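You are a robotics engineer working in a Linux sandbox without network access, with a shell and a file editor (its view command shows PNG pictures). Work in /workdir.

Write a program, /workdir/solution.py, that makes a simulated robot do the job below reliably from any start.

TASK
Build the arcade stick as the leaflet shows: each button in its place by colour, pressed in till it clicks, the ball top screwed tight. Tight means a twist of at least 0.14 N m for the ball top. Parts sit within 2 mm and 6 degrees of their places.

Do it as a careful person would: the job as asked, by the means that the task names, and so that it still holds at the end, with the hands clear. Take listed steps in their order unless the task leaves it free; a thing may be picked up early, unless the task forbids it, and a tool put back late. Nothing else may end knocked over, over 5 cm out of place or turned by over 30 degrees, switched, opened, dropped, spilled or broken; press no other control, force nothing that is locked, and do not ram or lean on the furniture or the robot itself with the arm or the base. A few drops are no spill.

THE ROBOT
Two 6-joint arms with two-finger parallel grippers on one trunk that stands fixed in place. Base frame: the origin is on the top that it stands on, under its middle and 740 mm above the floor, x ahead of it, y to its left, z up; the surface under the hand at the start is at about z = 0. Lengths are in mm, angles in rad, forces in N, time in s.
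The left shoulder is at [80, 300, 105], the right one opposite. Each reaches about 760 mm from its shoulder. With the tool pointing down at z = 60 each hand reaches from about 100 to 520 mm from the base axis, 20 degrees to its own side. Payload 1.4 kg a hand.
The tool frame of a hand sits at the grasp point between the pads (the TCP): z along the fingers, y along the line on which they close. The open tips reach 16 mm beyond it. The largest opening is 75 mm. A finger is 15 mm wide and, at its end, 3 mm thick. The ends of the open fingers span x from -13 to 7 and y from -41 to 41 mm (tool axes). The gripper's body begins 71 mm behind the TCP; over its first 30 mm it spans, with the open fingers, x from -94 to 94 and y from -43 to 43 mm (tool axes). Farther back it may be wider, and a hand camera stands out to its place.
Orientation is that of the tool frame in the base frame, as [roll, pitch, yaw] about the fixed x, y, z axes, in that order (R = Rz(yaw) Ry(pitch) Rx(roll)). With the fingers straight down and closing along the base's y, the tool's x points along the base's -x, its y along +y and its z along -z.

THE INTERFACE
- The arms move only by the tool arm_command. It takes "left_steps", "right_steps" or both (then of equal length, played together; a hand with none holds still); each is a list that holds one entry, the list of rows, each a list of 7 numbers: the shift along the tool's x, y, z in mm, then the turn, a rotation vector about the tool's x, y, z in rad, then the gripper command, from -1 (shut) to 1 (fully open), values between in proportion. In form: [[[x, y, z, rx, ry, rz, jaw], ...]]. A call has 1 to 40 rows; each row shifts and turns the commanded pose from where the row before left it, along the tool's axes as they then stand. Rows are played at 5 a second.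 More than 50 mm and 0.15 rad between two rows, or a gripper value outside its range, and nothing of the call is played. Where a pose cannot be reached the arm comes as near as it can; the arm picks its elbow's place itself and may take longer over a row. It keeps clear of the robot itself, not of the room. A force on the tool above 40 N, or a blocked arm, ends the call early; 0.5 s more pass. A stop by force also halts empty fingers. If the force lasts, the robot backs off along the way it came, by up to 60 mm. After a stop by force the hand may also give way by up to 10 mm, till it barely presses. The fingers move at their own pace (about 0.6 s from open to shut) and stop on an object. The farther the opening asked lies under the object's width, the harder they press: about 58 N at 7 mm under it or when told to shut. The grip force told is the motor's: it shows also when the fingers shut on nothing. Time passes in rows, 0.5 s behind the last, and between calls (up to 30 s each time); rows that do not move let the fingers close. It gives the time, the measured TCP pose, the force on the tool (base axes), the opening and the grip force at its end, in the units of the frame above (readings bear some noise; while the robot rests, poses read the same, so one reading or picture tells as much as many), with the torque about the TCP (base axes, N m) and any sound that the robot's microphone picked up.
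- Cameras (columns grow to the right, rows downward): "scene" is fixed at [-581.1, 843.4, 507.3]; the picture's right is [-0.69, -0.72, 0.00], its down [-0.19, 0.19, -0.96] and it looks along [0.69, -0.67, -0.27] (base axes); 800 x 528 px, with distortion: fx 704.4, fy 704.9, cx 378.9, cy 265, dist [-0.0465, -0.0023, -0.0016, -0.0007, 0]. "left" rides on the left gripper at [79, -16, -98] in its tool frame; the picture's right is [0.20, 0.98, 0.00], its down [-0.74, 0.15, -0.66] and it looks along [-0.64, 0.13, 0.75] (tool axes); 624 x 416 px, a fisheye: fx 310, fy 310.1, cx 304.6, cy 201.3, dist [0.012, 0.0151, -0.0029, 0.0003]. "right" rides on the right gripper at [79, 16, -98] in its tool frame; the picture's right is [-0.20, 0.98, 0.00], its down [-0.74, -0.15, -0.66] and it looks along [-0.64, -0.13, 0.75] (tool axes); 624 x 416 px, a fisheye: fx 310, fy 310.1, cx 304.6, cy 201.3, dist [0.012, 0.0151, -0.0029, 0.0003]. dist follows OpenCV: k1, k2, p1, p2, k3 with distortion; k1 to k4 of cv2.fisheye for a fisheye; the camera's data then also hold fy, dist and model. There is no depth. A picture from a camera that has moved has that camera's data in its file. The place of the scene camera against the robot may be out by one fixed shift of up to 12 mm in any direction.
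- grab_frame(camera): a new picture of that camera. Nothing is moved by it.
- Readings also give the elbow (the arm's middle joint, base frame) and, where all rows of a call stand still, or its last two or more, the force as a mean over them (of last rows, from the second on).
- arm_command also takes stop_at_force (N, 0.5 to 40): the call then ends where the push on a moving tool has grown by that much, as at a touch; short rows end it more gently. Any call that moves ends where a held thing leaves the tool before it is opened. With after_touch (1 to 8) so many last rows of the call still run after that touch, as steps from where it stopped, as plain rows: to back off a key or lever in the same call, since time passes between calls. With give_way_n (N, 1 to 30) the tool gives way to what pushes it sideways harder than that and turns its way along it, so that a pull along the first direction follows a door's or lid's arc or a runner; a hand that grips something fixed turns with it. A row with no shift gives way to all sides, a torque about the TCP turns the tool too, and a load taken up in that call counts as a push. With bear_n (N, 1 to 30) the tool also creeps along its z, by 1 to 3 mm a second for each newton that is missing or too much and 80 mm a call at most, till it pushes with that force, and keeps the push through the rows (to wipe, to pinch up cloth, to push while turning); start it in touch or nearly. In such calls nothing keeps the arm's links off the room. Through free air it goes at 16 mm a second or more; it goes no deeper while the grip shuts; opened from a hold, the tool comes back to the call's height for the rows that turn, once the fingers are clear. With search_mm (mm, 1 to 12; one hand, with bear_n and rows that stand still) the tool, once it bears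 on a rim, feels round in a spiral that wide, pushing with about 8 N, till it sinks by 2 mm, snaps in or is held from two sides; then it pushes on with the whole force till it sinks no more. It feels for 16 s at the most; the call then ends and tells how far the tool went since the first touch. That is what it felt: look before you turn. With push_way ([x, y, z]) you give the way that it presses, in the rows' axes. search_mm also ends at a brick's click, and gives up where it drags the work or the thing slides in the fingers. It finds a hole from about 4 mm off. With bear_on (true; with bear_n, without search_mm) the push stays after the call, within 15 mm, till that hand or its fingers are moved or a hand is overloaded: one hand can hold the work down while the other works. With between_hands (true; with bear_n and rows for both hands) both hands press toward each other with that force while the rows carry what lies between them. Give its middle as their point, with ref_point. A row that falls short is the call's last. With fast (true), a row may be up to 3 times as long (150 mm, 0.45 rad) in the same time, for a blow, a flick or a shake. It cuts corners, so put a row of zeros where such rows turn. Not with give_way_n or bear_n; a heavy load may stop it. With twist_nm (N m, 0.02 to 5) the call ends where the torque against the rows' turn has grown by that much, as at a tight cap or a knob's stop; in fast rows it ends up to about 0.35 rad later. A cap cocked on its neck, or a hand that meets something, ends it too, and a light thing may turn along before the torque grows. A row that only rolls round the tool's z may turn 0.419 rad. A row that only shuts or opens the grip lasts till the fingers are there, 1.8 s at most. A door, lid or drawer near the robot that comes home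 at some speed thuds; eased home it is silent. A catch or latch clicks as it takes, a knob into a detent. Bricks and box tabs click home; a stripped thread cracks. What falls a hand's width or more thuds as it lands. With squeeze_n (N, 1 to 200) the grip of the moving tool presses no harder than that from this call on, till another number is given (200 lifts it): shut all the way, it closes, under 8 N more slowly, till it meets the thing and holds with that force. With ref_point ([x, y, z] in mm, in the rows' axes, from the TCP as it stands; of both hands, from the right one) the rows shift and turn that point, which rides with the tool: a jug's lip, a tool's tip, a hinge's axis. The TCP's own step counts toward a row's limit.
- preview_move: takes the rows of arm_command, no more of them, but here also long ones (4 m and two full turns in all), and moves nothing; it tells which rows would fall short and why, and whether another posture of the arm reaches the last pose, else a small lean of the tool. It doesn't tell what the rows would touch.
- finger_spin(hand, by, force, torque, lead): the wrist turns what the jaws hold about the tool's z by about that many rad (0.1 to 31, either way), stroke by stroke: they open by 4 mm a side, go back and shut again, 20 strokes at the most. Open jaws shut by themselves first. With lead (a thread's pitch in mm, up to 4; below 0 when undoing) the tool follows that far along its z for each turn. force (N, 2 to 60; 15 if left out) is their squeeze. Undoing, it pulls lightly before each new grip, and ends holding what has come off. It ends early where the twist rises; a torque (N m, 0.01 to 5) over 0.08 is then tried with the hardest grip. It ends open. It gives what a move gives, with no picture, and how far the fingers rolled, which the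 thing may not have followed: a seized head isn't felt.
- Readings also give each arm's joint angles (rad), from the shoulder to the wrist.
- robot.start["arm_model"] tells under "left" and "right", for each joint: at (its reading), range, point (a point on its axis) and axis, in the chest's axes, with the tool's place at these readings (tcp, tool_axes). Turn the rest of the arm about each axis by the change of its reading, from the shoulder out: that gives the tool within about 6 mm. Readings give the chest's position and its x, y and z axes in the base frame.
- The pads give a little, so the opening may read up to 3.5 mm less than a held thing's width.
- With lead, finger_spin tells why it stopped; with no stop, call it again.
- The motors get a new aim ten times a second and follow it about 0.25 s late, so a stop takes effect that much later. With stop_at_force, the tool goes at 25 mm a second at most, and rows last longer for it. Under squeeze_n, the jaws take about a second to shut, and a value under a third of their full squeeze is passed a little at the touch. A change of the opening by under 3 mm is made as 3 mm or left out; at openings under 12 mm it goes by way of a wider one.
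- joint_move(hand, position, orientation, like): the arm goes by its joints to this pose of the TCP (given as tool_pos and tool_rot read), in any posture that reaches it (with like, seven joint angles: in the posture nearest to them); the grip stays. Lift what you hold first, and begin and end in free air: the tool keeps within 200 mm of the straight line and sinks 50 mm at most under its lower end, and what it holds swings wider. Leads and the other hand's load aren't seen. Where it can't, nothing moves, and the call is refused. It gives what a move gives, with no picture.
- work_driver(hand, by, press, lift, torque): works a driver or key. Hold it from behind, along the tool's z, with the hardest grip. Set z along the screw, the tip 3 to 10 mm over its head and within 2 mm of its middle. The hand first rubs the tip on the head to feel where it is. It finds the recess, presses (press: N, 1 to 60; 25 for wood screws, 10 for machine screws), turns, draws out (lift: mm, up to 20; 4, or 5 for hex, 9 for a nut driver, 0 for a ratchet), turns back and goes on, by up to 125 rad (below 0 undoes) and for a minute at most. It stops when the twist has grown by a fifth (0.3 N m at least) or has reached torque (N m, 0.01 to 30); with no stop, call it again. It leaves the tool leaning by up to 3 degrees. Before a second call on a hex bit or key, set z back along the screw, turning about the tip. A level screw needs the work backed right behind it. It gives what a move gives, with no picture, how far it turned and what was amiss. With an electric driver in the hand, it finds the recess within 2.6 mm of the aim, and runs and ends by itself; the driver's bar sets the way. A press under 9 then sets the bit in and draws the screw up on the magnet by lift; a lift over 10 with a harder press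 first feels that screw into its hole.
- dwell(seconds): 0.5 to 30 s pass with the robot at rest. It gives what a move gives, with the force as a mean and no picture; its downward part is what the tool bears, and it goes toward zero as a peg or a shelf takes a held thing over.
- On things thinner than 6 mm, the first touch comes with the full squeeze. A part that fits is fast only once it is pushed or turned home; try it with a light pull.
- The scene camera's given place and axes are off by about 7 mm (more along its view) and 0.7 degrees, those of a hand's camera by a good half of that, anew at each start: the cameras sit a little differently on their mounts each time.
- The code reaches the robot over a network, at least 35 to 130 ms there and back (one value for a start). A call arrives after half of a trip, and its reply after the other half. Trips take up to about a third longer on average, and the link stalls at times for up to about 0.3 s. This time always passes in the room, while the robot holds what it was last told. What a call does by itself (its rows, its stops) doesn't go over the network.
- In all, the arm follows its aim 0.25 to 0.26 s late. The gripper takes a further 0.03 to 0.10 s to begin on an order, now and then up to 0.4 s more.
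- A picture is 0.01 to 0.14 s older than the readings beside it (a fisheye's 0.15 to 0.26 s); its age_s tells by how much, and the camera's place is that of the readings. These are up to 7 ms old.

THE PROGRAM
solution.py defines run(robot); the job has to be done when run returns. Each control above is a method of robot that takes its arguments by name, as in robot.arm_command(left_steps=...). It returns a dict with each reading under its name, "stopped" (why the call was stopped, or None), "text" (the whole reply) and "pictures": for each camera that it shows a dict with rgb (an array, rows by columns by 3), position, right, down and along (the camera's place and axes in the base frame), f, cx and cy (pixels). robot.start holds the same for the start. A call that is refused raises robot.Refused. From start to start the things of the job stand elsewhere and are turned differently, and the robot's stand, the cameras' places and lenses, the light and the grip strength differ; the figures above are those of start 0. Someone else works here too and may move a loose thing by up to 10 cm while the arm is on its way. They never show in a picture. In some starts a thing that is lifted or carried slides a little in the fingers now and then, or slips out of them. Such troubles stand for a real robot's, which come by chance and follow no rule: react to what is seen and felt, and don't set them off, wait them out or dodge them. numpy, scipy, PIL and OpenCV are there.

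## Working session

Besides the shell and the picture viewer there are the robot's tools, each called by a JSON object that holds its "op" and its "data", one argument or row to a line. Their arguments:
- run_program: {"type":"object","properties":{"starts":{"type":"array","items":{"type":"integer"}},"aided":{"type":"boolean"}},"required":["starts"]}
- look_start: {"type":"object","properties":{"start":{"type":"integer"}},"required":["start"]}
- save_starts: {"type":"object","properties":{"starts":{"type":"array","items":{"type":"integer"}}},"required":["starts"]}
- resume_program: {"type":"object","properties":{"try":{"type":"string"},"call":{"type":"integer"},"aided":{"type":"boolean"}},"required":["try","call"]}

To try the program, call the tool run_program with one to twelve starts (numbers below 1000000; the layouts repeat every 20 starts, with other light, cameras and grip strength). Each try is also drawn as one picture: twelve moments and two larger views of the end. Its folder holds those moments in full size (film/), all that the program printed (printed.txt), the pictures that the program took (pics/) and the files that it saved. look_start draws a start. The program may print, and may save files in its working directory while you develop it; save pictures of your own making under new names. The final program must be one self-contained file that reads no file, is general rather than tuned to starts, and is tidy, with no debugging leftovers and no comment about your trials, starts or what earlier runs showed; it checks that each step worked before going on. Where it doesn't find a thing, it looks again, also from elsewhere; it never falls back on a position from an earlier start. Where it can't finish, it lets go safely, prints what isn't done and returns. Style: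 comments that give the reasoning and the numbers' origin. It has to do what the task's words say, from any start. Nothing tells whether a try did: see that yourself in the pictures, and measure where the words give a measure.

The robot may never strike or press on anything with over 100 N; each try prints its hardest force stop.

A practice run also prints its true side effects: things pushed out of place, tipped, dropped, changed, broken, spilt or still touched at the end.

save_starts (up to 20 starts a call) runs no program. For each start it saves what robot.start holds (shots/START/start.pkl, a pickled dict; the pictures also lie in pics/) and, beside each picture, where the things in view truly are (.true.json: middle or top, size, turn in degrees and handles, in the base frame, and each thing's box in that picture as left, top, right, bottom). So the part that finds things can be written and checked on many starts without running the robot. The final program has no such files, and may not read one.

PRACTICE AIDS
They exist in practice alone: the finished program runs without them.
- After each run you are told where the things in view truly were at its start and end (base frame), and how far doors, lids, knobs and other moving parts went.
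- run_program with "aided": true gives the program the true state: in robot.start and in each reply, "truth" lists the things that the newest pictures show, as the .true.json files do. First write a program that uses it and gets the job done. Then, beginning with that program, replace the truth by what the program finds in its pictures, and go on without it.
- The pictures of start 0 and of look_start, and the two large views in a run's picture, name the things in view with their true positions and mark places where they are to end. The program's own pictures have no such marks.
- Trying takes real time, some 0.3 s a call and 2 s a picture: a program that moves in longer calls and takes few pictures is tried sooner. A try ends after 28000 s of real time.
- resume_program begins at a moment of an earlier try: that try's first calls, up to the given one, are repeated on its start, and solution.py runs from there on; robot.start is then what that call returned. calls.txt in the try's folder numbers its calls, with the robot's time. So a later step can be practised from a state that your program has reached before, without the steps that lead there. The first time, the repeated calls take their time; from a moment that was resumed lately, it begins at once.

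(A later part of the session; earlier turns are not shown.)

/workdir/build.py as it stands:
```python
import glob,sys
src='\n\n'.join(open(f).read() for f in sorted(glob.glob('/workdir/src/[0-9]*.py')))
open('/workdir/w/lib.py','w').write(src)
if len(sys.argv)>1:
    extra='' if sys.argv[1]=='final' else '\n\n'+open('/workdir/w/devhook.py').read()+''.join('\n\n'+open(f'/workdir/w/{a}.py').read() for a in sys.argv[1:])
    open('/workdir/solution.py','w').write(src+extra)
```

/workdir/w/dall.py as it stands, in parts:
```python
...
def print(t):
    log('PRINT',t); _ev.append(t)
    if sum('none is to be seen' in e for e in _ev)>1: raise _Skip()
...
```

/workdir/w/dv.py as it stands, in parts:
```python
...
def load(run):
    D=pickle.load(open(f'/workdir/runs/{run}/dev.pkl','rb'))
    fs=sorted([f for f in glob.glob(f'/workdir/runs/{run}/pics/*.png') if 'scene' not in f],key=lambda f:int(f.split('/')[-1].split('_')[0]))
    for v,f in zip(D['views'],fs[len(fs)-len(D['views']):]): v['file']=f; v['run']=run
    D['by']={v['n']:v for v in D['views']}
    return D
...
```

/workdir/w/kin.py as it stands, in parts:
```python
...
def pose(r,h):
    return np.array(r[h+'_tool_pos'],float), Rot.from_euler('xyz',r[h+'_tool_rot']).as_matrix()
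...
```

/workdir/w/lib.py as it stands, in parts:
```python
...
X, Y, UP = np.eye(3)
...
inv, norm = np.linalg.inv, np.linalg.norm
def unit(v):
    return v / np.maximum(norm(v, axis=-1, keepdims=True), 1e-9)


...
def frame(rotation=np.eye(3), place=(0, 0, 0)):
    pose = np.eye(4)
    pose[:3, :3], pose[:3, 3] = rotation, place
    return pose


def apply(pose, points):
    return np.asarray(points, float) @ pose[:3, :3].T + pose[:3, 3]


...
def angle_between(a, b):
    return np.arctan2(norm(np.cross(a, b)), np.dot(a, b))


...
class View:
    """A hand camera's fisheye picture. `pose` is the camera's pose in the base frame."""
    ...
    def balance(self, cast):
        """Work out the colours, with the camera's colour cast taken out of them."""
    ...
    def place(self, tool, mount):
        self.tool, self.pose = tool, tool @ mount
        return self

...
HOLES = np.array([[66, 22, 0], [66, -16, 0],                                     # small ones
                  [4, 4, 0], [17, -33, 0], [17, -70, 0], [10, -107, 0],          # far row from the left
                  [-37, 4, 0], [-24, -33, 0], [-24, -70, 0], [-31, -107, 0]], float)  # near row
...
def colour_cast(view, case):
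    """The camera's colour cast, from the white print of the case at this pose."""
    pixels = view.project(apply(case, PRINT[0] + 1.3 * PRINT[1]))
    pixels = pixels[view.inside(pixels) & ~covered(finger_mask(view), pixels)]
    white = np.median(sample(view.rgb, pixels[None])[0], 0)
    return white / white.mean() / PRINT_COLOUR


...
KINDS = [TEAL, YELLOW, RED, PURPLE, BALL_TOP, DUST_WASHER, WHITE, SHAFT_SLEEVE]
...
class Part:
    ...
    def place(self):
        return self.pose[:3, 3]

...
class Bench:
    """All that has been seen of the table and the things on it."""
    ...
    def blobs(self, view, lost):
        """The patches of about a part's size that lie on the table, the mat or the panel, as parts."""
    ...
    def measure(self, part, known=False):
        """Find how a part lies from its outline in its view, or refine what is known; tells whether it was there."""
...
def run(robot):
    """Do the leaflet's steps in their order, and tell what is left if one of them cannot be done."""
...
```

```bash
cd /workdir; cp /tmp/solution_030.py solution.py; for d in runs/040_*; do echo $d; grep -E '=====|SEEN|UNWEDGE|TROUBLE' $d/dev.txt | sed -E 's/^\[([0-9]+) [0-9]+s\] +===== ([a-z]+) button ([0-9]).*/\n\2\3@\1/; s/^\[[0-9]+ [0-9]+s\] +//; s/SEEN True.*/ok/; s/SEEN False //; s/\.0//g; s/UNWEDGE True/U/; s/UNWEDGE False/-/; s/TROUBLE in ([a-z_]+).*/T:\1/; s/[][ ]//g' | tr '\n' ' ' | sed 's/  /\n/g' | cut -c1-200; echo; done
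```

```text
runs/040_start400
 white0@61 T:slide (-265,4,-40,0) - (-265,4,-40,0) - ok
white1@117 (-3,0,9,19) U ok
teal2@153 T:slide (143,118,-37,14) - (143,118,-37,14) - ok
yellow3@211 T:slide (-214,59,-40,0) - (-214,59,-40,0) - ok
red4@272 T:slide (84,-145,-36,0) - (84,-145,-36,0) - ok
purple5@333 (0,-3,8,16) U ok
red6@365 (0,0,13,75) - (0,0,13,75) - (0,0,13,75) - (0,0,13,75) - ok
purple7@443 ok
yellow8@468 (1,-3,9,25) U (0,-4,9,54) (0,-4,9,54) - (0,-4,9,54) - (0,-4,9,54) - ok
teal9@564 (2,1,8,13) U ok 

runs/040_start403
 white0@63 (1,-4,9,25) U (2,4,9,28) (2,4,9,28) U (-4,-2,9,31) (-4,-2,9,31) U (1,4,9,25) (1,4,9,25) U (1,-3,9,23) ok
white1@193 T:slide (0,38,-8,0) - (0,38,-8,0) - ok
teal2@250 (-1,3,9,24) U (-3,-1,9,26) (-3,-1,9,26) U (-4,-2,9,51) (-4,-2,9,51) - (-4,-2,9,51) - T:insert (-4,-2,9,48) - (-4,-2,9,48) - T:insert (-4,-2,9,44) - (-4,-2,9,44) - T:insert (-4,-1,9,37) U (-3
yellow3@676 (2,-2,8,21) U (-2,3,9,30) (-2,3,9,30) U (4,1,9,34) (4,1,9,34) U (4,1,9,38) (4,1,9,38) U (3,1,9,43) T:pick_up (4,3,9,45) - (4,3,9,45) - T:insert (-90,-235,-36,0) - (-90,-235,-36,0) - ok
red4@935 (-3,-2,9,30) U (-4,-2,9,34) (-4,-2,9,34) - (-4,-2,9,34) U (-3,-2,9,27) (-3,-2,9,27) U (-2,-1,8,15) T:insert ok T:press ok T:press ok T:press ok T:press ok T:press ok T:press ok T:press ok T:p

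runs/040_start406
 white0@63 T:slide (-266,-98,-40,0) - (-266,-98,-40,0) - ok
white1@124 (-4,-4,9,44) - (-4,-4,9,44) - (-4,-4,9,44) U (-4,-4,9,60) (-4,-4,9,60) - T:pick_up (-4,-4,9,60) - (-4,-4,9,60) - ok
teal2@310 (4,1,9,24) U (5,0,9,51) (5,0,9,51) - (5,0,9,51) - (5,0,9,51) - T:insert T:travel (4,1,9,40) U (4,0,9,54) (4,0,9,54) - T:pick_up (4,0,9,50) U (4,1,10,57) (4,1,10,57) U (4,0,10,58) T:insert (4
yellow3@679 (-221,-44,-40,0) - (-221,-44,-40,0) - T:insert (-220,-42,-40,0) - (-220,-42,-40,0) - T:insert T:travel (-248,-46,-40,85) - (-248,-46,-40,85) - T:insert (-220,16,-40,0) - (-220,16,-40,0) - 

runs/040_start409
 white0@61 (-2,-3,9,25) U (0,4,10,20) (0,4,10,20) U ok
white1@106 T:slide (0,38,-8,0) - (0,38,-8,0) - ok
teal2@165 T:slide (11,186,-36,0) - (11,186,-36,0) - ok
yellow3@222 (4,-2,9,28) - (4,-2,9,28) U ok
red4@267 (3,-1,9,25) U (-38,34,10,128) (-38,34,10,128) - (-38,34,10,128) - (-38,34,10,128) - T:pick_up (-38,35,10,140) - (-38,35,10,140) - T:pick_up (-31,-71,15,91) - (-31,-71,15,91) - ok
purple5@424 (1,-4,9,27) U (-3,1,9,22) (-3,1,9,22) U (4,1,9,29) (4,1,9,29) U (5,0,9,52) (5,0,9,52) - T:pick_up (4,-1,9,53) - (4,-1,9,53) - T:insert (4,-1,9,52) - (4,-1,9,52) - T:insert T:travel T:trave
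red6@755 T:fetch (-3,3,9,49) - (-3,3,9,49) - (-3,3,9,49) - (-3,3,9,49) - ok
purple7@1007 (2,-3,9,18) U ok
yellow8@1042 ok
teal9@1066 (2,-3,9,19) U ok 

runs/040_start412
 white0@61 T:slide (-244,-97,-40,0) - (-244,-97,-40,0) - ok
white1@116 T:slide T:travel (0,38,-8,0) - (0,38,-8,0) - ok
teal2@183 (0,-3,8,20) U ok
yellow3@217 T:slide (-194,-44,-40,0) - (-194,-44,-40,0) - ok
red4@271 T:travel (68,-120,-36,0) - (68,-120,-36,0) - ok
purple5@330 (-2,2,9,16) U (2,-4,9,33) (2,-4,9,33) U (2,-3,9,33) (2,-3,9,33) U (4,-3,9,41) (4,-3,9,41) - T:pick_up (3,-4,9,38) - (3,-4,9,38) U (3,-3,9,45) T:pick_up (2,-4,9,37) U (1,-3,9,17) (1,-3,9,17
red6@554 (1,3,9,25) U (1,-4,9,49) (1,-4,9,49) - (1,-4,9,49) - (1,-4,9,49) - T:pick_up (2,-4,9,51) - (2,-4,9,51) - T:pick_up (54,-74,-8,0) - (54,-74,-8,0) - ok
purple7@879 T:slide (34,-74,-8,0) - (34,-74,-8,0) - ok
yellow8@936 (-2,-2,8,21) U ok
teal9@969 (1,3,9,16) U ok 
```

```bash
cd /workdir/w; cat > hang.py <<'E'
"""re-measure the buttons that hang in holes, in recorded views"""
import pickle,glob,sys,json,cv2,numpy as np
from multiprocessing import Pool
from lib import *
np.set_printoptions(precision=1,suppress=True,linewidth=200); cv2.setNumThreads(1)
def one(run):
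    D=pickle.load(open(run+'/dev.pkl','rb')); V=D['views']
    fs=sorted([f for f in glob.glob(run+'/pics/*.png') if 'scene' not in f],key=lambda f:int(f.split('/')[-1].split('_')[0]))[-len(V):]
    F={v['n']:(v,f) for v,f in zip(V,fs)}; out=[]; done=set()
    for r in D['rec']:
        if r['what']!='measure' or 'button' not in r['kind'] or r['true'] is None or not 0<r['true'][2]<14.5 or r['n'] in done: continue
        v,f=F[r['n']]
        if 'fetch' not in v['where']: continue
        done.add(r['n']); kind=[k for k in KINDS if k.name==r['kind']][0]; C=r['case']; t=r['true']
        view=View(dict(v['pic'],rgb=cv2.imread(f)[:,:,::-1]),v['opening']).place(v['tool'],v['mount'])
        try: view.balance(colour_cast(view,C))
        except Exception: pass
        k=norm(HOLES-t,axis=1).argmin(); ax=C[:3,:3]@(np.sin(np.radians(r['tilt']))*unit((t-HOLES[k])*[1,1,0])+np.cos(np.radians(r['tilt']))*UP)
        B=Bench(); B.case.pose=B.mat=C; B.case.filled=set(range(v['tag'][1])); B.upset={kind}; B.leaflet=C@frame(place=[170,0,-56]); B.table=(np.array([300,0]),np.array([600,700]))
        P=[p for p in B.blobs(view,kind) if p.kind is kind and norm(p.place-apply(C,t))<25]
        old=(apply(inv(C),r['pose'][:3,3])-t,np.degrees(angle_between(r['pose'][:3,2],ax)),r['sure'])
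        new=None
        if P: s=B.measure(P[0]); new=(apply(inv(C),P[0].place)-t,np.degrees(angle_between(P[0].pose[:3,2],ax)),P[0].match)
        sight=unit(view.pose[:3,3]-apply(C,t))
        out.append((run[-3:],r['n'],r['kind'][:4],r['tilt'],sight[2],sight@ax,old,new))
    return out
if __name__=='__main__':
    R=sum(Pool(4).map(one,sorted(glob.glob('/workdir/runs/'+sys.argv[1]+'_*'))),[])
    if len(sys.argv)>2:
        for a,n,k,t,s,e,o,w in R: print(a,n,k,t,f'up {s:.2f} end {e:.2f} old {norm(o[0][:2]):.0f},{o[0][2]:.0f} {o[1]:.0f}d {int(o[2])}',w and f'new {norm(w[0][:2]):.0f},{w[0][2]:.0f} {w[1]:.0f}d {w[2]:.2f}')
    W=[r[7] for r in R if r[7]]; S=[w for w in W if w[2]>.9]
    print(len(R),'blobs',len(W),'sure',len(S),'xy',np.percentile([norm(w[0][:2]) for w in S],[50,90]),'z',np.percentile([w[0][2] for w in S],[10,50,90]),'axis',np.percentile([w[1] for w in S],[25,50,75,90]),'good',sum(w[1]<14 and norm(w[0])<5 for w in S))
E
cd ..; python3 build.py; cd w; nproc; OMP_NUM_THREADS=1 python3 hang.py 040
```

```text
2
112 blobs 52 sure 35 xy [ 7.  11.3] z [4.9 7.1 8.3] axis [ 15.5  59.7 133.2 161.9] good 0
```

```bash
cd /workdir; cmp solution.py /tmp/solution_030.py && echo same; wc -l solution.py; diff -r src /tmp/src_030 | head -200
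```

```text
same
2026 solution.py
diff -r src/50_shapes.py /tmp/src_030/50_shapes.py
238,256d237
< def wedged_axis(view, kind, hole):
<     """The axis of a button that is seen to stick part-way in the hole at this pose, in the hole's axes; or None."""
<     hidden = finger_mask(view)
< 
<     def edges(placed):
<         points, tangents, facing = kind.shape.contour(inv(placed)[:3, 3])
<         seen = apply(placed, points)
<         use = (apply(inv(hole) @ view.pose, seen)[:, 2] > 1) & ~covered(hidden, view.lens(seen))
<         return points[use], tangents[use], facing[use], differing
< 
<     # Between its lead-in and its body, a button jams at a lean of 0.25 to 0.45 rad.
<     guesses = [inv(view.pose) @ hole @ frame(rot(lean)) @ frame(place=rise * UP)
<                for lean in (*0.2 * circle(6), *0.4 * circle(10)) for rise in (6, 11)]
<     fit = max((Fit(view, edges, guess, [1, 1, 3, 0.1, 0.1, 0.01], (5, 4, 3, 2, 2)) for guess in guesses),
<               key=lambda fit: fit.share)
<     pose = view.pose @ fit.pose
<     return (inv(hole) @ pose)[:3, 2] if fit.share > 0.5 and cap_seen(view, kind, pose) else None
< 
< 
diff -r src/80_job.py /tmp/src_030/80_job.py
213c213
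<         return any(self.seen_in_place(step) or self.unwedge(step) and self.seen_in_place(step) for _ in range(2))
---
>         return any(self.seen_in_place(step) for _ in range(2))
230,248d229
< 
<     def unwedge(self, step):
<         """If the step's button sticks cocked in its hole, nudge it upright so that it drops in; tells if it stuck."""
<         if step.hole is None:
<             return False
<         shape = step.kind.shape
<         hand = self.over(step.seat + (shape.height + 6) * UP, 50)
<         view = hand.look()
<         axis = wedged_axis(view, step.kind, hand.find_case(view) @ frame(place=step.seat))
<         if axis is None:
<             return False
<         # The fingertips start clear of its overhanging side and pass just above the caps round it. They stand
<         # a little apart, so that they do not glance off the round flange.
<         middle, lean = step.seat + (CAP_HEIGHT + 2) * UP, unit(axis * [1, 1, 0])
<         hand = self.over(middle + (shape.radius + 25) * lean, 12)
<         end = apply(hand.find_case(hand.look()), middle + (shape.radius - 4) * lean)
<         hand.slide(shifted(hand.tool, end - apply(hand.tool, TIP)), 2.5)
<         hand.slide(shifted(hand.tool, 25 * UP))
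<         return True
```

```bash
cd /workdir; cat /tmp/src_030/80_job.py
```

```text
# --------------------------------------------------------------------------------------------------
# The job
# --------------------------------------------------------------------------------------------------
# A step's seat is where the part's foot first meets the case, in case axes.
Step = namedtuple("Step", "kind seat hole")
# As the leaflet lists them: the small buttons, the far row and the near row from the left, then the stick.
COLOURS = [WHITE, WHITE, TEAL, YELLOW, RED, PURPLE, RED, PURPLE, YELLOW, TEAL]
STEPS = ([Step(kind, HOLES[hole], hole) for hole, kind in enumerate(COLOURS)]
         + [Step(kind, SHAFT + SHAFT_HEIGHT * UP, None) for kind in (SHAFT_SLEEVE, DUST_WASHER, BALL_TOP)])

SURVEY = np.array([-1.3, -1.0, -0.7, -0.4, -0.1, 0.25])  # turns of the arm; each view overlaps the next by half
# Looks at the panel that vary every joint: x and y (to the arm's own side) in case axes, turn and pitch.
CALIBRATION = ((30, 190, -1.3, 0.4), (-60, 60, -1.5, 0.3), (-20, 60, -0.6, 0.2), (-90, 170, -0.3, 0.3),
               (-60, 0, 0, 0.3), (-20, -60, 0.6, 0.45), (-150, 40, 1.0, 0.4), (-60, 60, 1.5, -0.1))
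CAP_HEIGHT = 9.0                    # over the panel, of a button that has dropped into its hole
BALL_LOOSE, BALL_HOME = 49.0, 43.0  # height of the ball's middle over the panel at the thread's two ends
TIGHT = 0.4                         # N m read: twice the 0.14 asked for, and 0.12 for the wrist's friction
TRIES = 20                          # for a step; turning an upside-down part over takes three to five
SEARCHES = 4                        # in vain, before a part is given up for lost


class Job:
    """The leaflet's steps, each done by the hand that is best placed for it."""

    def __init__(self, robot):
        self.robot, self.bench = robot, Bench()
        self.case = self.bench.case
        self.hands = [Hand(robot, name, self.bench) for name in ("left", "right")]
        self.hand = self.hands[0]  # the one at work

    def use(self, hand):
        """Go on with this hand; only one is over the work at a time."""
        if hand is not self.hand:
            self.hand.park()
        self.hand = hand
        return hand

    # ---- getting to know the arms and the bench

    def prepare(self):
        """Find the cameras' mounts, the case and the arms' errors, and map the bench."""
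        views, sightings, casts = [], [], {hand: [hand.cast] for hand in self.hands}

        def learn(hand, view):
            known = sum(sighting[0] is hand for sighting in sightings)
            fit = known and self.case.follow(view, self.case.pose, 0.03) or known < 4 and self.case.search(view)
            if fit:
                seen = inv(fit.case) @ view.tool
                axes = np.kron(np.eye(2), seen[:3, :3])
                sightings.append((hand, hand.aim, seen, axes.T @ inv(fit.knowledge + 1e-4 * np.eye(6)) @ axes))
                casts[hand].append(colour_cast(view, fit.case))
                self.case.pose = fit.case if self.case.pose is None else self.case.pose
                calibrate(self.hands, self.case, sightings)

        for hand in self.hands:
            hand.find_mount(hand.look())
            for turn in (-0.6, -0.2, PARKING_TURN):
                if hand.mount_match < 0.85:  # against a plain ground, nine tenths of the outline are found
                    hand.play(hand.spaced(hand.route(hand.folded(turn * hand.side))))
                    hand.find_mount(hand.look())
            hand.park()
        for hand in self.hands:
            for view in self.use(hand).survey(SURVEY):
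                views.append((hand, hand.aim, view))
                learn(hand, view)
            if self.case.pose is None:
                raise Trouble("the case is not to be seen")
            for x, y, turn, pitch in CALIBRATION:
                place = self.case.pose[:3, 3] + [x, y * hand.side, 0]
                heading = np.arctan2(*(place - hand.base)[1::-1]) + turn * hand.side
                hand.settle(hand.true_tool(hand.lifted(frame(rot(heading * UP) @ rot(-pitch * Y) @ DOWNWARD, place))))
                learn(hand, hand.look())
            hand.cast = np.median(casts[hand], 0)
        views = [view.balance(hand.cast).place(hand.true_tool(motors), hand.mount) for hand, motors, view in views]
        self.bench.map_out(views)
        for view in views:
            self.bench.notice(view)

    def candidates(self, kind):
        """The loose parts of a kind, each measured; those that a close look does not bear out are dropped."""
        for part in [part for part in self.bench.parts if part.kind is kind and part.match is None]:
            excused = part.proved < CLOSE and self.bench.poorly_seen(part, part.eye)
            if not self.bench.measure(part) and norm(part.place - part.eye) < CLOSE and not excused:
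                self.bench.parts.remove(part)
        return [part for part in self.bench.parts if part.kind is kind]

    def search(self, kind):
        """Look over the table for a part: with each arm, and again from between the first places."""
        for turns, nod in ((SURVEY, 0), (SURVEY - 0.15, 0.2), (SURVEY, -0.15)):
            for hand in sorted(self.hands, key=lambda hand: hand is not self.hand):
                for view in self.use(hand).survey(turns, nod):
                    self.bench.notice(view, kind)
                if any(part.sure for part in self.candidates(kind)):
                    return

    # ---- fetching

    def choose(self, step, loyalty):
        """The best plan for taking one of the step's parts."""
        options = []
        for part in self.candidates(step.kind):
            plans = [hand.plan(part, step.seat, loyalty) for hand in self.hands]
            if min(plan.cost for plan in plans) > 20:
                plans += [hand.plan_pinch(part, loyalty) for hand in self.hands]
            options += [plan for plan in plans if plan.cost < np.inf]
        if not options:
            raise Missing("none is to be seen where a hand can take it")
        return min(options, key=lambda plan: plan.cost + plan.part.handicap)

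    def fetch(self, step):
        """Take up a part for the step. Returns whether it is held so that it can go straight to its seat."""
        kind, view = step.kind, None
        for attempt in range(10):
            if attempt < 3 and not self.candidates(kind):
                self.search(kind)
            plan = self.choose(step, 0.6 * max(attempt - 1, 1))
            hand, part, hover = self.use(plan.hand), plan.part, withdrawn(plan.tool, HOVER)
            hand.failed.append(plan.tool)  # till it has proved itself
            # The open jaws leave 7 mm a side, so the hand is right once a fresh look would move it by 3 mm or so.
            if part.view is view and hand.alike(hover, hand.tool, 2.5 + attempt / 3, 0.15 + attempt / 50):
                break
            hand.jaw, vantage = plan.opening, hover
            if part.proved > CLOSE and self.bench.poorly_seen(part, hand.eyes(hover)):  # first a better look
                cost, above = hand.poising(part.place + 60 * UP, plan.opening, part)
                vantage = above if cost < np.inf else hover
            hand.travel(vantage)
            view = hand.look()
            part.view, part.doubt, part.match = view, np.inf, None
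            self.bench.notice(view)
            if any(norm(other.place - part.place) < 25 for other in self.candidates(kind)):
                hand.failed.pop()
        else:
            raise Trouble("it is never where it was last seen")
        hand.come_down(plan.tool)
        part.view = hand.look()
        if plan.axis is not None:
            part.pose = frame(tilt_to(plan.axis), part.place)
        self.bench.measure(part, known=True)
        self.bench.parts.remove(part)
        if part.match < 0.45 and kind.coloured and self.bench.hidden(part, part.eye) < 0.5:
            hand.slide(hover)
            raise Trouble("it is not between the fingers")
        if plan.axis is None:
            hand.pinch(part)
        else:
            hand.pick_up(kind, inv(part.view.tool) @ part.pose)
        hand.failed.pop()
        return plan.direct

    def set_down(self, step):
        """Put the held part on a free place, as upright as can be and handy for the arm nearest its seat."""
        hand, shape = self.hand, self.hand.kind.shape
        nearest = min(self.hands, key=lambda other: norm(other.base - apply(self.case.pose, step.seat)))
        spots, skip = self.bench.spots, None
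        if hand.kind is DUST_WASHER:  # lying flat it would be hard to take again
            spots, skip = self.bench.rack[None], self.bench.rack
        # 310 mm from an arm's foot is the middle of its reach.
        space = np.minimum(self.bench.clearance(spots), self.bench.headroom(spots + 55 * UP))
        awkward = sum(weight * ((norm((spots - other.base)[:, :2], axis=1) - 310) / 100) ** 2
                      for weight, other in ((1, nearest), (0.3, hand))) + np.maximum(50 - space, 0) / 3
        awkward += np.maximum(150 - spots[:, 0], 0) / 8  # the robot keeps its arms well off its trunk
        best, options = np.argsort(awkward)[:30], []
        # Near its ways to rest. A button rights itself from 0.5 rad, and the ball rolls back onto its flat.
        tilts = np.array([0.2, 1.4, 1.8, 2.05] + {BALL: [0.8, 2.4], SLEEVE: [], WASHER: []}.get(shape, [0.38]))
        for tilt in (0, *tilts, *-tilts, np.pi):
            for lean in TURNS @ frame(rot(tilt * Y)):
                poses = np.array([shifted(lean, spot + shape.foot_depth(lean[:3, 2]) * UP) for spot in spots[best]])
                tools = above_floor(poses @ inv(hand.held), hand.opening, spots[best, 2] + 1)
                costs = hand.rate(tools, hand.opening + SPARE_OPENING, skip, HOVER) + awkward[best] + 6 * abs(tilt)
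                k = costs.argmin()
                if costs[k] < np.inf:  # a lying part can be stood up only from its top end
                    part = Part(hand.kind, poses[k, :3, 3], spots[best[k], 2], None, 0)
                    part.pose[:3, :3] = lean[:3, :3] @ rot((round(2 * tilt / np.pi) * np.pi / 2 - tilt) * Y)
                    onward = min(other.plan(part, step.seat, 0).cost for other in self.hands)
                    options.append((costs[k] + min(onward, 30), tools[k]))
        if not options:
            raise Trouble("there is no place to set it down")
        _, tool = min(options, key=lambda option: option[0])
        hand.failed.append(tool)
        hand.travel(withdrawn(tool, HOVER))
        hand.slide(tool, 6)
        hand.failed.pop()
        if shape is BALL:
            self.bench.ball_axis = (tool @ hand.held)[:3, 2]
        hand.release(SPARE_OPENING)
        hand.slide(withdrawn(tool, HOVER))
        self.bench.notice(hand.look())

    # ---- fitting

    def insert(self, step):
        """Put the held part into its hole or onto the shaft, and let go of it there."""
        hand, kind = self.hand, step.kind
        cost, tool = hand.placing(kind, hand.held, step.seat)
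        if cost == np.inf:
            raise Trouble("held as it is, it cannot be brought to its place")
        hand.travel(shifted(tool, 11 * UP))
        if kind is BALL_TOP:
            hand.offer(step.seat - 0.8 * UP, hand.lower_onto_thread, 1.5)  # the bore cuts that much off its foot
            hand.release(12)
            return
        if kind is DUST_WASHER:
            hand.work_over(step.seat, SLEEVE.height)
        elif kind is SHAFT_SLEEVE:  # swayed past the step where the thread ends
            hand.offer(step.seat, lambda gap: hand.lower([gap + 6, 8], 2.5), 1.8)
        else:  # 6 mm down, a button is past its lead-in or else felt to stand on the rim
            hand.offer(step.seat, lambda gap: hand.lower([gap + 6, 6]), 2.2)
        hand.release(7)
        hand.slide(shifted(hand.tool, 18 * UP))

    def in_place(self, step):
        """Whether the step's part is in its hole or down on the shaft; one look may miss it in the hand's shadow."""
        return any(self.seen_in_place(step) for _ in range(2))

    def seen_in_place(self, step):
        hand = self.over(step.seat + 25 * UP, 50)
        view = hand.look()
        case = hand.find_case(view)
        if step.kind is BALL_TOP:
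            seen = self.ball_height(view, case) is not None
        elif step.hole is not None:
            seen = cap_seen(view, step.kind, case @ frame(place=step.seat + CAP_HEIGHT * UP + step.kind.shape.foot))
        else:
            pose = inv(view.tool) @ case @ frame(place=SHAFT + 0.4 * UP - step.kind.shape.foot)
            seen = outline_fit(view, step.kind, pose, [0.5] * 3, (3, 2, 2)).found > 40  # of some 70 in sight
        if not seen:
            self.case.filled.discard(step.hole)
            hand.failed.append(hand.tool)  # so that the next look is from elsewhere
        return seen

    def over(self, spot, opening):
        """Bring the fingertips of the hand that is best placed for it to a spot in case axes."""
        options = [(*hand.poising(apply(self.case.pose @ hand.case_error, spot), opening), hand) for hand in self.hands]
        cost, tool, hand = min(options, key=lambda option: option[0] + 0.3 * (option[2] is not self.hand))
        if cost == np.inf:
            raise Trouble("no hand can get over its place")
        self.use(hand).jaw = opening
        hand.travel(tool)
        return hand

    def press(self, step):
        """Press a button home with the shut fingertips, a little farther at a time, till it is heard to snap."""
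        spot = step.seat + (CAP_HEIGHT + 8) * UP
        hand = self.over(spot, 0)
        miss = apply(hand.find_case(hand.look()), spot) - apply(hand.tool, TIP)
        if norm(miss[:2]) > 2:
            hand.settle(shifted(hand.tool, miss))
            miss = np.zeros(3)
        top, snaps, idle = shifted(hand.tool, miss), hand.snaps, hand.push
        for depth in range(16, 44, 4):  # the arm is a spring of 1 to 2.5 N a mm; a button takes 6 to 24 N
            hand.slide(shifted(top, -depth * UP), 4)
            if hand.snaps > snaps or hand.push - idle > 28:
                break
        hand.slide(top)
        if hand.snaps == snaps:
            raise Trouble("no click was heard")

    def ball_height(self, view, case):
        """The height over the panel at which the ball's middle is seen on the shaft, or None."""
        pose = inv(view.tool) @ case @ frame(place=SHAFT + (BALL_LOOSE + BALL_HOME) / 2 * UP)
        starts = [np.r_[shift * UP, 0, 0, 0] for shift in (-4, -2, 2, 4)]
        fit = outline_fit(view, BALL_TOP, pose, [1, 1, 5], (5, 4, 3, 2, 2), starts=starts)
        middle = (inv(case) @ view.pose @ fit.pose)[:3, 3] - SHAFT
        sight = unit(middle + SHAFT - apply(inv(case), view.pose[:3, 3]))
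        if fit.share < 0.4 or norm(middle[:2]) > 3:
            return None
        return middle[2] - sight[2] * (middle[:2] @ sight[:2]) / (sight[:2] @ sight[:2])

    def screw(self, step):
        """Screw the ball down stroke by stroke till it is both felt and seen to be home, and tighten it."""
        reach = frame(place=BALL.overlap * UP - TIP)
        options = [(*hand.placing(BALL_TOP, inv(pitch @ reach), step.seat), hand)
                   for hand in self.hands for pitch in PITCHES[PITCHES[:, 2, 2] < -0.8]]
        _, tool, hand = min(options, key=lambda option: option[0])
        self.use(hand).jaw = 2 * BALL.radius + SPARE_OPENING
        hand.travel(shifted(tool, 15 * UP))
        grasp, arc, seated = frame(tool[:3, :3]) @ reach, None, False
        for _ in range(12):  # the thread takes six turns: 21 to 36 strokes, as the wrist's range allows
            view = hand.look()
            case = hand.find_case(view)
            height = self.ball_height(view, case)
            if height is None:
                raise Trouble("the ball has left the shaft")
            if arc is None:
                middle = frame(place=apply(case, SHAFT + (BALL_LOOSE + BALL_HOME) / 2 * UP))
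                arc = [middle @ frame(rot(turn * UP)) @ grasp for turn in np.linspace(0.9, -0.9, 16)]
                arc = np.array([hand.motors_for(tool) for tool in arc if hand.room(tool) > 0.02])
                hand.settle(middle @ grasp)
            if seated and height < BALL_HOME + 1.5 and hand.tighten(arc, TIGHT):
                return
            seated = any(hand.run_down(arc) for _ in range(6))
        raise Trouble("the ball does not get tight")

    def recover(self, step, trouble):
        """After a trouble: put down what is still held, or else look over the table again."""
        hand = self.hand
        self.bench.upset.add(step.kind)
        if hand.loaded:
            self.set_down(step)
        else:
            hand.kind = hand.held = None
            for view in hand.survey(SURVEY):
                self.bench.notice(view, step.kind)
        if step.kind is BALL_TOP and isinstance(trouble, Misfit):
            self.bench.ball_axis = -UP  # taking it to be upside down has it turned over, which shows its bore

    def do(self, step):
        """Fetch, fit and check the step's part; after a trouble, first see whether it is in its place already."""
        offered, trouble, searches = False, None, 0
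        for _ in range(TRIES):
            try:
                if trouble:
                    self.recover(step, trouble)
                trouble = None
                if not (offered and self.in_place(step)):
                    offered = self.fetch(step)
                    if not offered:
                        self.set_down(step)
                        continue
                    self.insert(step)
                    if step.kind is not BALL_TOP and not self.in_place(step):
                        raise Trouble("it is not seen in its place")
                if step.hole is not None:
                    self.case.filled.add(step.hole)
                    self.press(step)
                elif step.kind is BALL_TOP:
                    self.screw(step)
                return
            except (Trouble, self.robot.Refused) as caught:
                trouble, searches = caught, searches + isinstance(caught, Missing)
                if searches == SEARCHES:
                    raise
                print(f"{step.kind.name}: {trouble}; trying again")
        raise Trouble("too many tries")

    def finish(self, step):
        """Put down what is still held, and take the hands away from the work."""
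        for _ in range(3):  # each time at another place
            with suppress(Trouble, self.robot.Refused):
                if self.hand.loaded:
                    self.set_down(step)
        with suppress(Trouble, self.robot.Refused):
            self.hand.park()


def run(robot):
    """Do the leaflet's steps in their order, and tell what is left if one of them cannot be done."""
    job, done = Job(robot), 0
    try:
        job.prepare()
        for done, step in enumerate(STEPS):
            job.do(step)
        print("The arcade stick is built.")
    except Exception as trouble:  # whatever it is, the hands have to let go and get clear
        print(f"Stopped: {trouble}. Not done: {', '.join(step.kind.name for step in STEPS[done:])}.")
    job.finish(STEPS[done])
```

```bash
cd /workdir; cat src/50_shapes.py
```

```text
# --------------------------------------------------------------------------------------------------
# The parts. All are turned shapes: a pose's z is the part's axis, its origin the part's middle.
# --------------------------------------------------------------------------------------------------
class Shape:
    """A solid turned from a profile of (radius, height) pairs, listed from the foot up.

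    Each of `mouths` is the rim of a bore or groove: its radius, its height and the way (1 is up) it faces.
    The fingers take it `grip` mm above its middle, and their tips reach `overlap` mm beyond that.
    `window` is the radius of a bore so short that one can see through it.
    """

    def __init__(self, profile, mouths, grip, overlap, window=None):
        profile = np.array(profile, float)
        self.mouths, self.grip, self.overlap, self.window = mouths, grip, overlap, window
        self.height, self.radius = profile[-1, 1], profile[:, 0].max()
        self.radii, self.levels = profile[:, 0], profile[:, 1] - self.height / 2
        self.foot = -self.height / 2 * UP
        slopes = unit(np.diff(profile, axis=0))
        self.normals = np.vstack([[0, -1], slopes[:, ::-1] * [1, -1], [0, 1]])  # of the faces: outward, up

    def holds(self, points, margin=0.0):
        """Which points, in the part's axes, lie inside it (grown by the margin)."""
        radii, levels = norm(points[..., :2], axis=-1), points[..., 2]
        outer = np.interp(levels, self.levels, self.radii)
        solid = (np.abs(levels) < self.height / 2 + margin) & (radii < outer + margin)
        return solid & (radii > self.window - margin) if self.window else solid

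    def rings(self, count):
        return self.radii[:, None, None] * circle(count) + self.levels[:, None, None] * UP

    def contour(self, eye, outer=False):
        """Points, tangents and outward sides of the edges seen from an eye in the part's axes."""
        out = circle(int(3.5 * self.radius) + 12)
        rings = self.rings(len(out))
        normals = self.normals[:, :1, None] * out + self.normals[:, 1:, None] * UP
        rim = (np.sum(normals[:-1] * (eye - rings), -1) > 0) != (np.sum(normals[1:] * (eye - rings), -1) > 0)
        points, facing = [rings[rim]], [(normals[:-1] + normals[1:])[rim]]
        tangents = [np.broadcast_to(np.cross(UP, out), rings.shape)[rim]]
        for k, (outward, upward) in enumerate(self.normals[1:-1]):  # where the sight grazes a face
            grazing = (self.radii[k] - upward * (eye[2] - self.levels[k]) / max(outward, 1e-6)) / norm(eye[:2])
            for turn in np.arccos(grazing) * np.array([1, -1]) if abs(grazing) < 1 else ():
                side = level(np.arctan2(eye[1], eye[0]) + turn)
                a, b = self.radii[k:k + 2, None] * side + self.levels[k:k + 2, None] * UP
                line = np.linspace(a, b, 2 * int(norm(b - a) / 1.6 + 0.5) + 1)[1::2]
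                points.append(line)
                tangents.append(np.tile(unit(b - a), (len(line), 1)))
                facing.append(np.tile(outward * side + upward * UP, (len(line), 1)))
        for radius, height, way in self.mouths:
            if self.window or (eye[2] - height + self.height / 2) * way > 0.15 * norm(eye):
                points.append(radius * out + (height - self.height / 2) * UP)
                tangents.append(np.cross(UP, out))
                facing.append(-out)
        points, tangents, facing = np.vstack(points), np.vstack(tangents), np.vstack(facing)
        sight = points[:, None] + np.arange(-35 if outer else 1, 36, 1.5)[:, None] * unit(eye - points)[:, None]
        seen = ~self.holds(sight, -0.15).any(1)
        return points[seen], tangents[seen], facing[seen]

    def foot_depth(self, axis):
        """How far the lowest point lies below the middle, with the axis pointing this way."""
        return np.max(self.radii * norm(axis[:2]) - self.levels * axis[2])


def button_shape(size):
    """A snap-in button for a hole of this radius: lead-in, body, flange and cap, as seen in close-ups."""
    return Shape([(size - 1.85, 0), (size - 0.3, 3.8), (size - 0.3, 24.3), (size + 1.4, 24.31), (size + 1.4, 26.6),
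                  (size + 0.3, 27.8), (size - 2.9, 27.81), (size - 2.9, 30.3), (size - 4.1, 31.5), (3, 32.3)],
                 [(size - 2.25, 27.85, 1)], grip=9.5, overlap=8)


def tube_shape(outer, inner, length, **hold):
    return Shape([(outer, 0), (outer, length)], [(inner, length, 1), (inner, 0, -1)], **hold)


# Sizes from the parts' outlines in close-ups and from the jaws' opening on them.
BIG_BUTTON, SMALL_BUTTON = BUTTONS = button_shape(15.0), button_shape(12.0)
SLEEVE = tube_shape(6.25, 5.8, 25.3, grip=5, overlap=8)
WASHER = tube_shape(18.9, 7.0, 1.6, grip=0, overlap=8, window=7.0)
BALL = Shape([17.45 * np.r_[np.sin(a), 1 - np.cos(a)] for a in np.linspace(0, np.pi, 19)], [], grip=0, overlap=13)

# A part at rest stands, lies or is upside down, give or take a lean on the mat's edge.
STANDING, LYING, UPSIDE_DOWN = RISES > 0.87, np.abs(RISES) < 0.25, RISES < -0.87
RESTS = {BIG_BUTTON: STANDING | LYING | UPSIDE_DOWN, SMALL_BUTTON: STANDING | LYING | UPSIDE_DOWN,
         SLEEVE: (RISES == 1) | LYING & (RISES > 0), WASHER: STANDING, BALL: RISES == 1}


# The bounds of a colour's hue (degrees), saturation and brightness.
Tone = namedtuple("Tone", "hue saturation brightness", defaults=[(0.3, 9)])
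ANY_HUE, GREENS, BLUES = (0, 360), (100, 195), (190, 245)
GREY = (0, 0.15)  # a camera's colour cast stays under this saturation, and the palest green of the table over it


def tinted(view, tones):
    """The pixels that have one of these colours."""
    hue, saturation, brightness = view.tones
    return np.any([((hue - tone.hue[0]) % 360 <= tone.hue[1] - tone.hue[0])
                   & (tone.saturation[0] <= saturation) & (saturation <= tone.saturation[1])
                   & (tone.brightness[0] <= brightness) & (brightness <= tone.brightness[1])
                   for tone in tones], 0).astype(np.uint8)


class Kind:
    """A kind of part: its shape and its colours."""

    def __init__(self, name, shape, *tones):
        self.name, self.shape, self.tones = name, shape, tones
        self.coloured, self.black = tones[0].saturation != GREY, tones[0].brightness[0] == 0
        self.squeeze = 20 if shape in (SLEEVE, WASHER) else 200  # N: these two are thin
        # Its pose when it is offered to its seat. The washer is tipped, so that one side of its hole leads.
        self.offered = frame(rot(-0.5 * Y * (shape is WASHER))) @ frame(place=-shape.foot)

    def contrast(self, inside, outside):
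        """High across an edge that has this kind's colour inside and the grey panel or its print outside."""
        if self.coloured:
            way = np.cos(np.radians(np.mean(self.tones[0].hue) - np.array([0, 120, 240])))
        else:
            way = np.full(3, -1 if self.black else 1)
        return differing(inside, outside) * ((inside - outside) @ way > 0)

    def mask(self, view):
        return tinted(view, self.tones)

    def wide_mask(self, view):
        """Takes in the glossy faces that mirror a lamp and those in deep shade, which lose half their colour."""
        return tinted(view, [Tone(hue, (saturation[0] / 2, saturation[1]), (0.1, 9) if self.coloured else brightness)
                             for hue, saturation, brightness in self.tones])


# The hues are those of the parts in white-balanced pictures, widened to about half way to their neighbours'.
TEAL = Kind("teal button", BIG_BUTTON, Tone((168, 197), (0.45, 1)))
YELLOW = Kind("yellow button", BIG_BUTTON, Tone((38, 68), (0.45, 1)))
RED = Kind("red button", BIG_BUTTON, Tone((-20, 12), (0.45, 1)))
PURPLE = Kind("purple button", BIG_BUTTON, Tone((240, 300), (0.3, 1)))
BALL_TOP = Kind("ball top", BALL, Tone((13, 37), (0.5, 1)))
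# The colourless parts mirror the blue of the mat where they stand on it.
WHITE = Kind("white button", SMALL_BUTTON, Tone(ANY_HUE, GREY, (0.7, 9)), Tone(BLUES, (0, 0.3), (0.7, 9)))
SHAFT_SLEEVE = Kind("shaft sleeve", SLEEVE, Tone(ANY_HUE, GREY, (0, 0.7)), Tone(BLUES, (0, 0.5), (0, 0.7)))
DUST_WASHER = Kind("dust washer", WASHER, Tone(ANY_HUE, GREY, (0, 1)), Tone(BLUES, (0, 0.3), (0, 1)))
KINDS = [TEAL, YELLOW, RED, PURPLE, BALL_TOP, DUST_WASHER, WHITE, SHAFT_SLEEVE]


class Sighting:
    """The pose of a part at rest on `floor` that best explains the edges round a rough place in one picture.

    With no floor given, the part is taken to be about as far off as that place.
    Each of `axes` is tried at every shift up to `play` cells across the view, and the best few are refined.
    `colour` and `hidden` mark the pixels that have the part's colour and those where something is in front of it.
    `match` tells how much of its outline and of its colour is there: about 1.6 for the real thing.
    """

    def __init__(self, view, shape, colour, hidden, place, floor, axes, play):
        self.view, self.shape, self.hidden = view, shape, hidden
        eye, middle = view.pose[:3, 3], view.project(place)
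        self.scale = view.focal[0] / norm(place - eye)  # px a mm

        def resting(pixel, height):
            return eye + norm(place - eye) * view.rays(pixel) if floor is None else view.on_level(pixel, floor + height)

        poses = [inv(view.pose) @ frame(tilt_to(axis), resting(middle, shape.foot_depth(axis))) for axis in axes]
        fits = [self.refine(pose, 0.15) for pose in self.search(poses, middle, play)]
        if axes[0][2] > 0.999:  # most parts stand square, so a lean has to explain clearly more of the edges
            fits.append(self.refine(self.search(poses[:1], middle, play)[0], 0.015))
            fits[-1].score += 0.1 * abs(fits[-1].score)
        best = max(fits, key=lambda fit: fit.score)
        pose = view.pose @ best.pose

        inside = silhouette(view, apply(pose, self.shape.rings(16)))
        around = cv2.dilate(inside, np.ones((11, 11))) > cv2.dilate(inside, np.ones((5, 5)))
        fill, spill = (cv2.mean(colour, np.uint8(zone > hidden))[0] for zone in (inside, around))
        outline = Fit(view, lambda placed: self.edges(placed, outer=True), best.pose, [0.3] * 3 + [0.01] * 3, (2,))
        self.match = outline.share + fill - spill

        # Its size tells the distance to a quarter pixel of its radius if the whole outline is seen. The floor
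        # tells it to about 1.5 mm, unless the part rests on something else.
        axis = pose[:3, 2]
        height = min(map(self.shape.foot_depth, (axis, UP if abs(axis[2]) > 0.7 else X)))
        change = resting(view.project(pose[:3, 3]), height) - pose[:3, 3]
        doubt = norm(place - eye) * 0.25 / (self.scale * self.shape.radius * max(outline.share, 0.1) ** 2)
        self.pose = shifted(pose, change * doubt ** 2 / (doubt ** 2 + 1.5 ** 2 + 0.05 * change @ change))

    def edges(self, pose, outer=False):
        points, tangents, facing = self.shape.contour(inv(pose)[:3, 3], outer)
        pixels = self.view.lens(apply(pose, points))
        use = self.view.inside(pixels) & ~covered(self.hidden, pixels)
        return points[use], tangents[use], facing[use], differing

    def search(self, poses, middle, play):
        """The best few of the poses, each shifted to where its outline lies on the most edges."""
        view, half = self.view, play + 32
        cell = max(self.scale * self.shape.radius / 16, 1.0)
        span = np.arange(-half, half + 1) * cell
        grid = middle + np.stack(np.meshgrid(span, span), -1)
        patch = sample(cv2.GaussianBlur(view.rgb, (0, 0), 0.4 * cell), grid)
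        down, right = np.gradient(patch, axis=(0, 1))
        slopes = np.array([norm(right * c + down * s, axis=-1) for c, s, _ in circle(24)[:12]])
        slopes = np.maximum(slopes - np.roll(slopes, 6, 0), 0)
        gain = slopes / (slopes + 8) - 0.3
        windows = np.lib.stride_tricks.sliding_window_view(gain, (2 * play + 1,) * 2, (1, 2))
        ranked = []
        for pose in poses:
            points, tangents, _, _ = self.edges(pose)
            pixels = view.lens(apply(pose, points))
            along = view.lens(apply(pose, points + 0.1 * tangents)) - pixels
            bins = np.round(np.arctan2(along[:, 1], along[:, 0]) * 12 / np.pi + 6).astype(int) % 12
            columns, rows = np.clip(np.round((pixels - middle) / cell).astype(int) + 32, 0, 64).T
            scores = windows[bins, rows, columns].sum(0)
            shift = (np.array(cv2.minMaxLoc(scores)[3]) - play) * cell
            ray = view.rays(middle + shift) @ view.pose[:3, :3]
            ranked.append((scores.max(), frame(rot(np.cross(unit(pose[:3, 3]), ray))) @ pose))
        best = []
        for _, pose in sorted(ranked, key=lambda entry: -entry[0]):
            if len(best) < 4 and all(angle_between(pose[:3, 2], other[:3, 2]) > 0.3 for other in best):
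                best.append(pose)
        return best

    def refine(self, pose, swing):
        fit = Fit(self.view, self.edges, pose, [4, 4, 4, swing, swing, 0.01], (5, 4, 3, 2, 2, 2))
        tilt = angle_between((self.view.pose @ fit.pose)[:3, 2], UP)
        fit.score = fit.found * (1 - 0.4 / max(fit.share, 0.01)) - 10 * np.sin(2 * tilt) ** 2  # few parts lean
        return fit


def cap_seen(view, kind, pose):
    """Whether a button's cap shows its colour and its edges where they would be at this pose."""
    top, hidden = -kind.shape.foot, finger_mask(view)

    def edges(placed):
        points, tangents, facing = kind.shape.contour(inv(placed)[:3, 3])
        use = (points[:, 2] > top[2] - 7) & ~covered(hidden, view.lens(apply(placed, points)))
        return points[use], tangents[use], facing[use], differing

    # Through an empty hole one sees the case's dark inside at the flange's level.
    rings = top + 7 * circle(24) - [[2 * UP], [8 * UP]]
    coloured = covered(kind.wide_mask(view), view.project(apply(pose, rings)))
    fit = Fit(view, edges, inv(view.pose) @ pose, [0.5] * 3 + [0.01] * 3, (3, 2, 2))
    return coloured.mean(1).min() > 0.4 and fit.share > 0.45  # a third of the edges are found on anything


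def wedged_axis(view, kind, hole):
    """The axis of a button that is seen to stick part-way in the hole at this pose, in the hole's axes; or None."""
    hidden = finger_mask(view)

    def edges(placed):
        points, tangents, facing = kind.shape.contour(inv(placed)[:3, 3])
        seen = apply(placed, points)
        use = (apply(inv(hole) @ view.pose, seen)[:, 2] > 1) & ~covered(hidden, view.lens(seen))
        return points[use], tangents[use], facing[use], differing

    # Between its lead-in and its body, a button jams at a lean of 0.25 to 0.45 rad.
    guesses = [inv(view.pose) @ hole @ frame(rot(lean)) @ frame(place=rise * UP)
               for lean in (*0.2 * circle(6), *0.4 * circle(10)) for rise in (6, 11)]
    fit = max((Fit(view, edges, guess, [1, 1, 3, 0.1, 0.1, 0.01], (5, 4, 3, 2, 2)) for guess in guesses),
              key=lambda fit: fit.share)
    pose = view.pose @ fit.pose
    return (inv(hole) @ pose)[:3, 2] if fit.share > 0.5 and cap_seen(view, kind, pose) else None


def ball_axis(view, middle, guess):
    """The ball top's axis if its bore, a spot darker than all round it, is in sight; else the guess."""
    span = np.linspace(-1.3, 1.3, 66)  # rad from the line of sight; the bore is 9 of these cells wide
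    grid = np.stack(np.meshgrid(span, span), -1)
    off = norm(grid, axis=-1, keepdims=True)
    ways = np.concatenate([unit(grid) * np.sin(off), np.cos(off)], -1) @ tilt_to(view.pose[:3, 3] - middle).T
    red = cv2.GaussianBlur(sample(view.rgb[..., 0], view.project(middle + BALL.radius * ways)), (0, 0), 2) + 1
    shade = red / cv2.erode(red, cv2.circle(np.zeros((17, 17), np.uint8), (8, 8), 8, 1)) + (off[..., 0] > 1)
    return -ways.reshape(-1, 3)[shade.argmin()] if shade.min() < 0.83 else guess


def outline_fit(view, kind, pose, spread, reaches, contrast=None, starts=()):
    """Fit a part's outer outline near a pose in tool axes, which may be off by `spread` mm along its own axes.

    The fit is also begun from each of `starts`, steps from that pose, in case the part has moved farther.
    """
    mount = inv(view.tool) @ view.pose
    # A finger hides something of what lies between the pads only from a camera that is on its outer side.
    hidden = finger_mask(view, 1, [np.sign(mount[1, 3])] if abs(mount[1, 3]) > view.opening / 2 + 5 else [])

    def edges(placed):
        points, tangents, facing = kind.shape.contour(inv(placed)[:3, 3], outer=True)
        use = ~covered(hidden, view.lens(apply(placed, points)))
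        use &= np.abs(apply(mount @ placed, points)[:, 1]) < view.opening / 2  # the rest sinks into the pads
        return points[use], tangents[use], facing[use], contrast or kind.contrast

    # The washer is held at two points of its rim, and swings about the line between them.
    guess, swing = inv(mount) @ pose, (0.03, 0.3, 0.003) if kind.shape is WASHER else (0.003,) * 3
    fits = [Fit(view, edges, guess, [*spread, *swing], reaches, guess @ twist(step)) for step in (np.zeros(6), *starts)]
    fit = max(fits, key=lambda fit: fit.share + 0.2 * (fit is fits[0]))
    fit.held = mount @ fit.pose
    return fit
```

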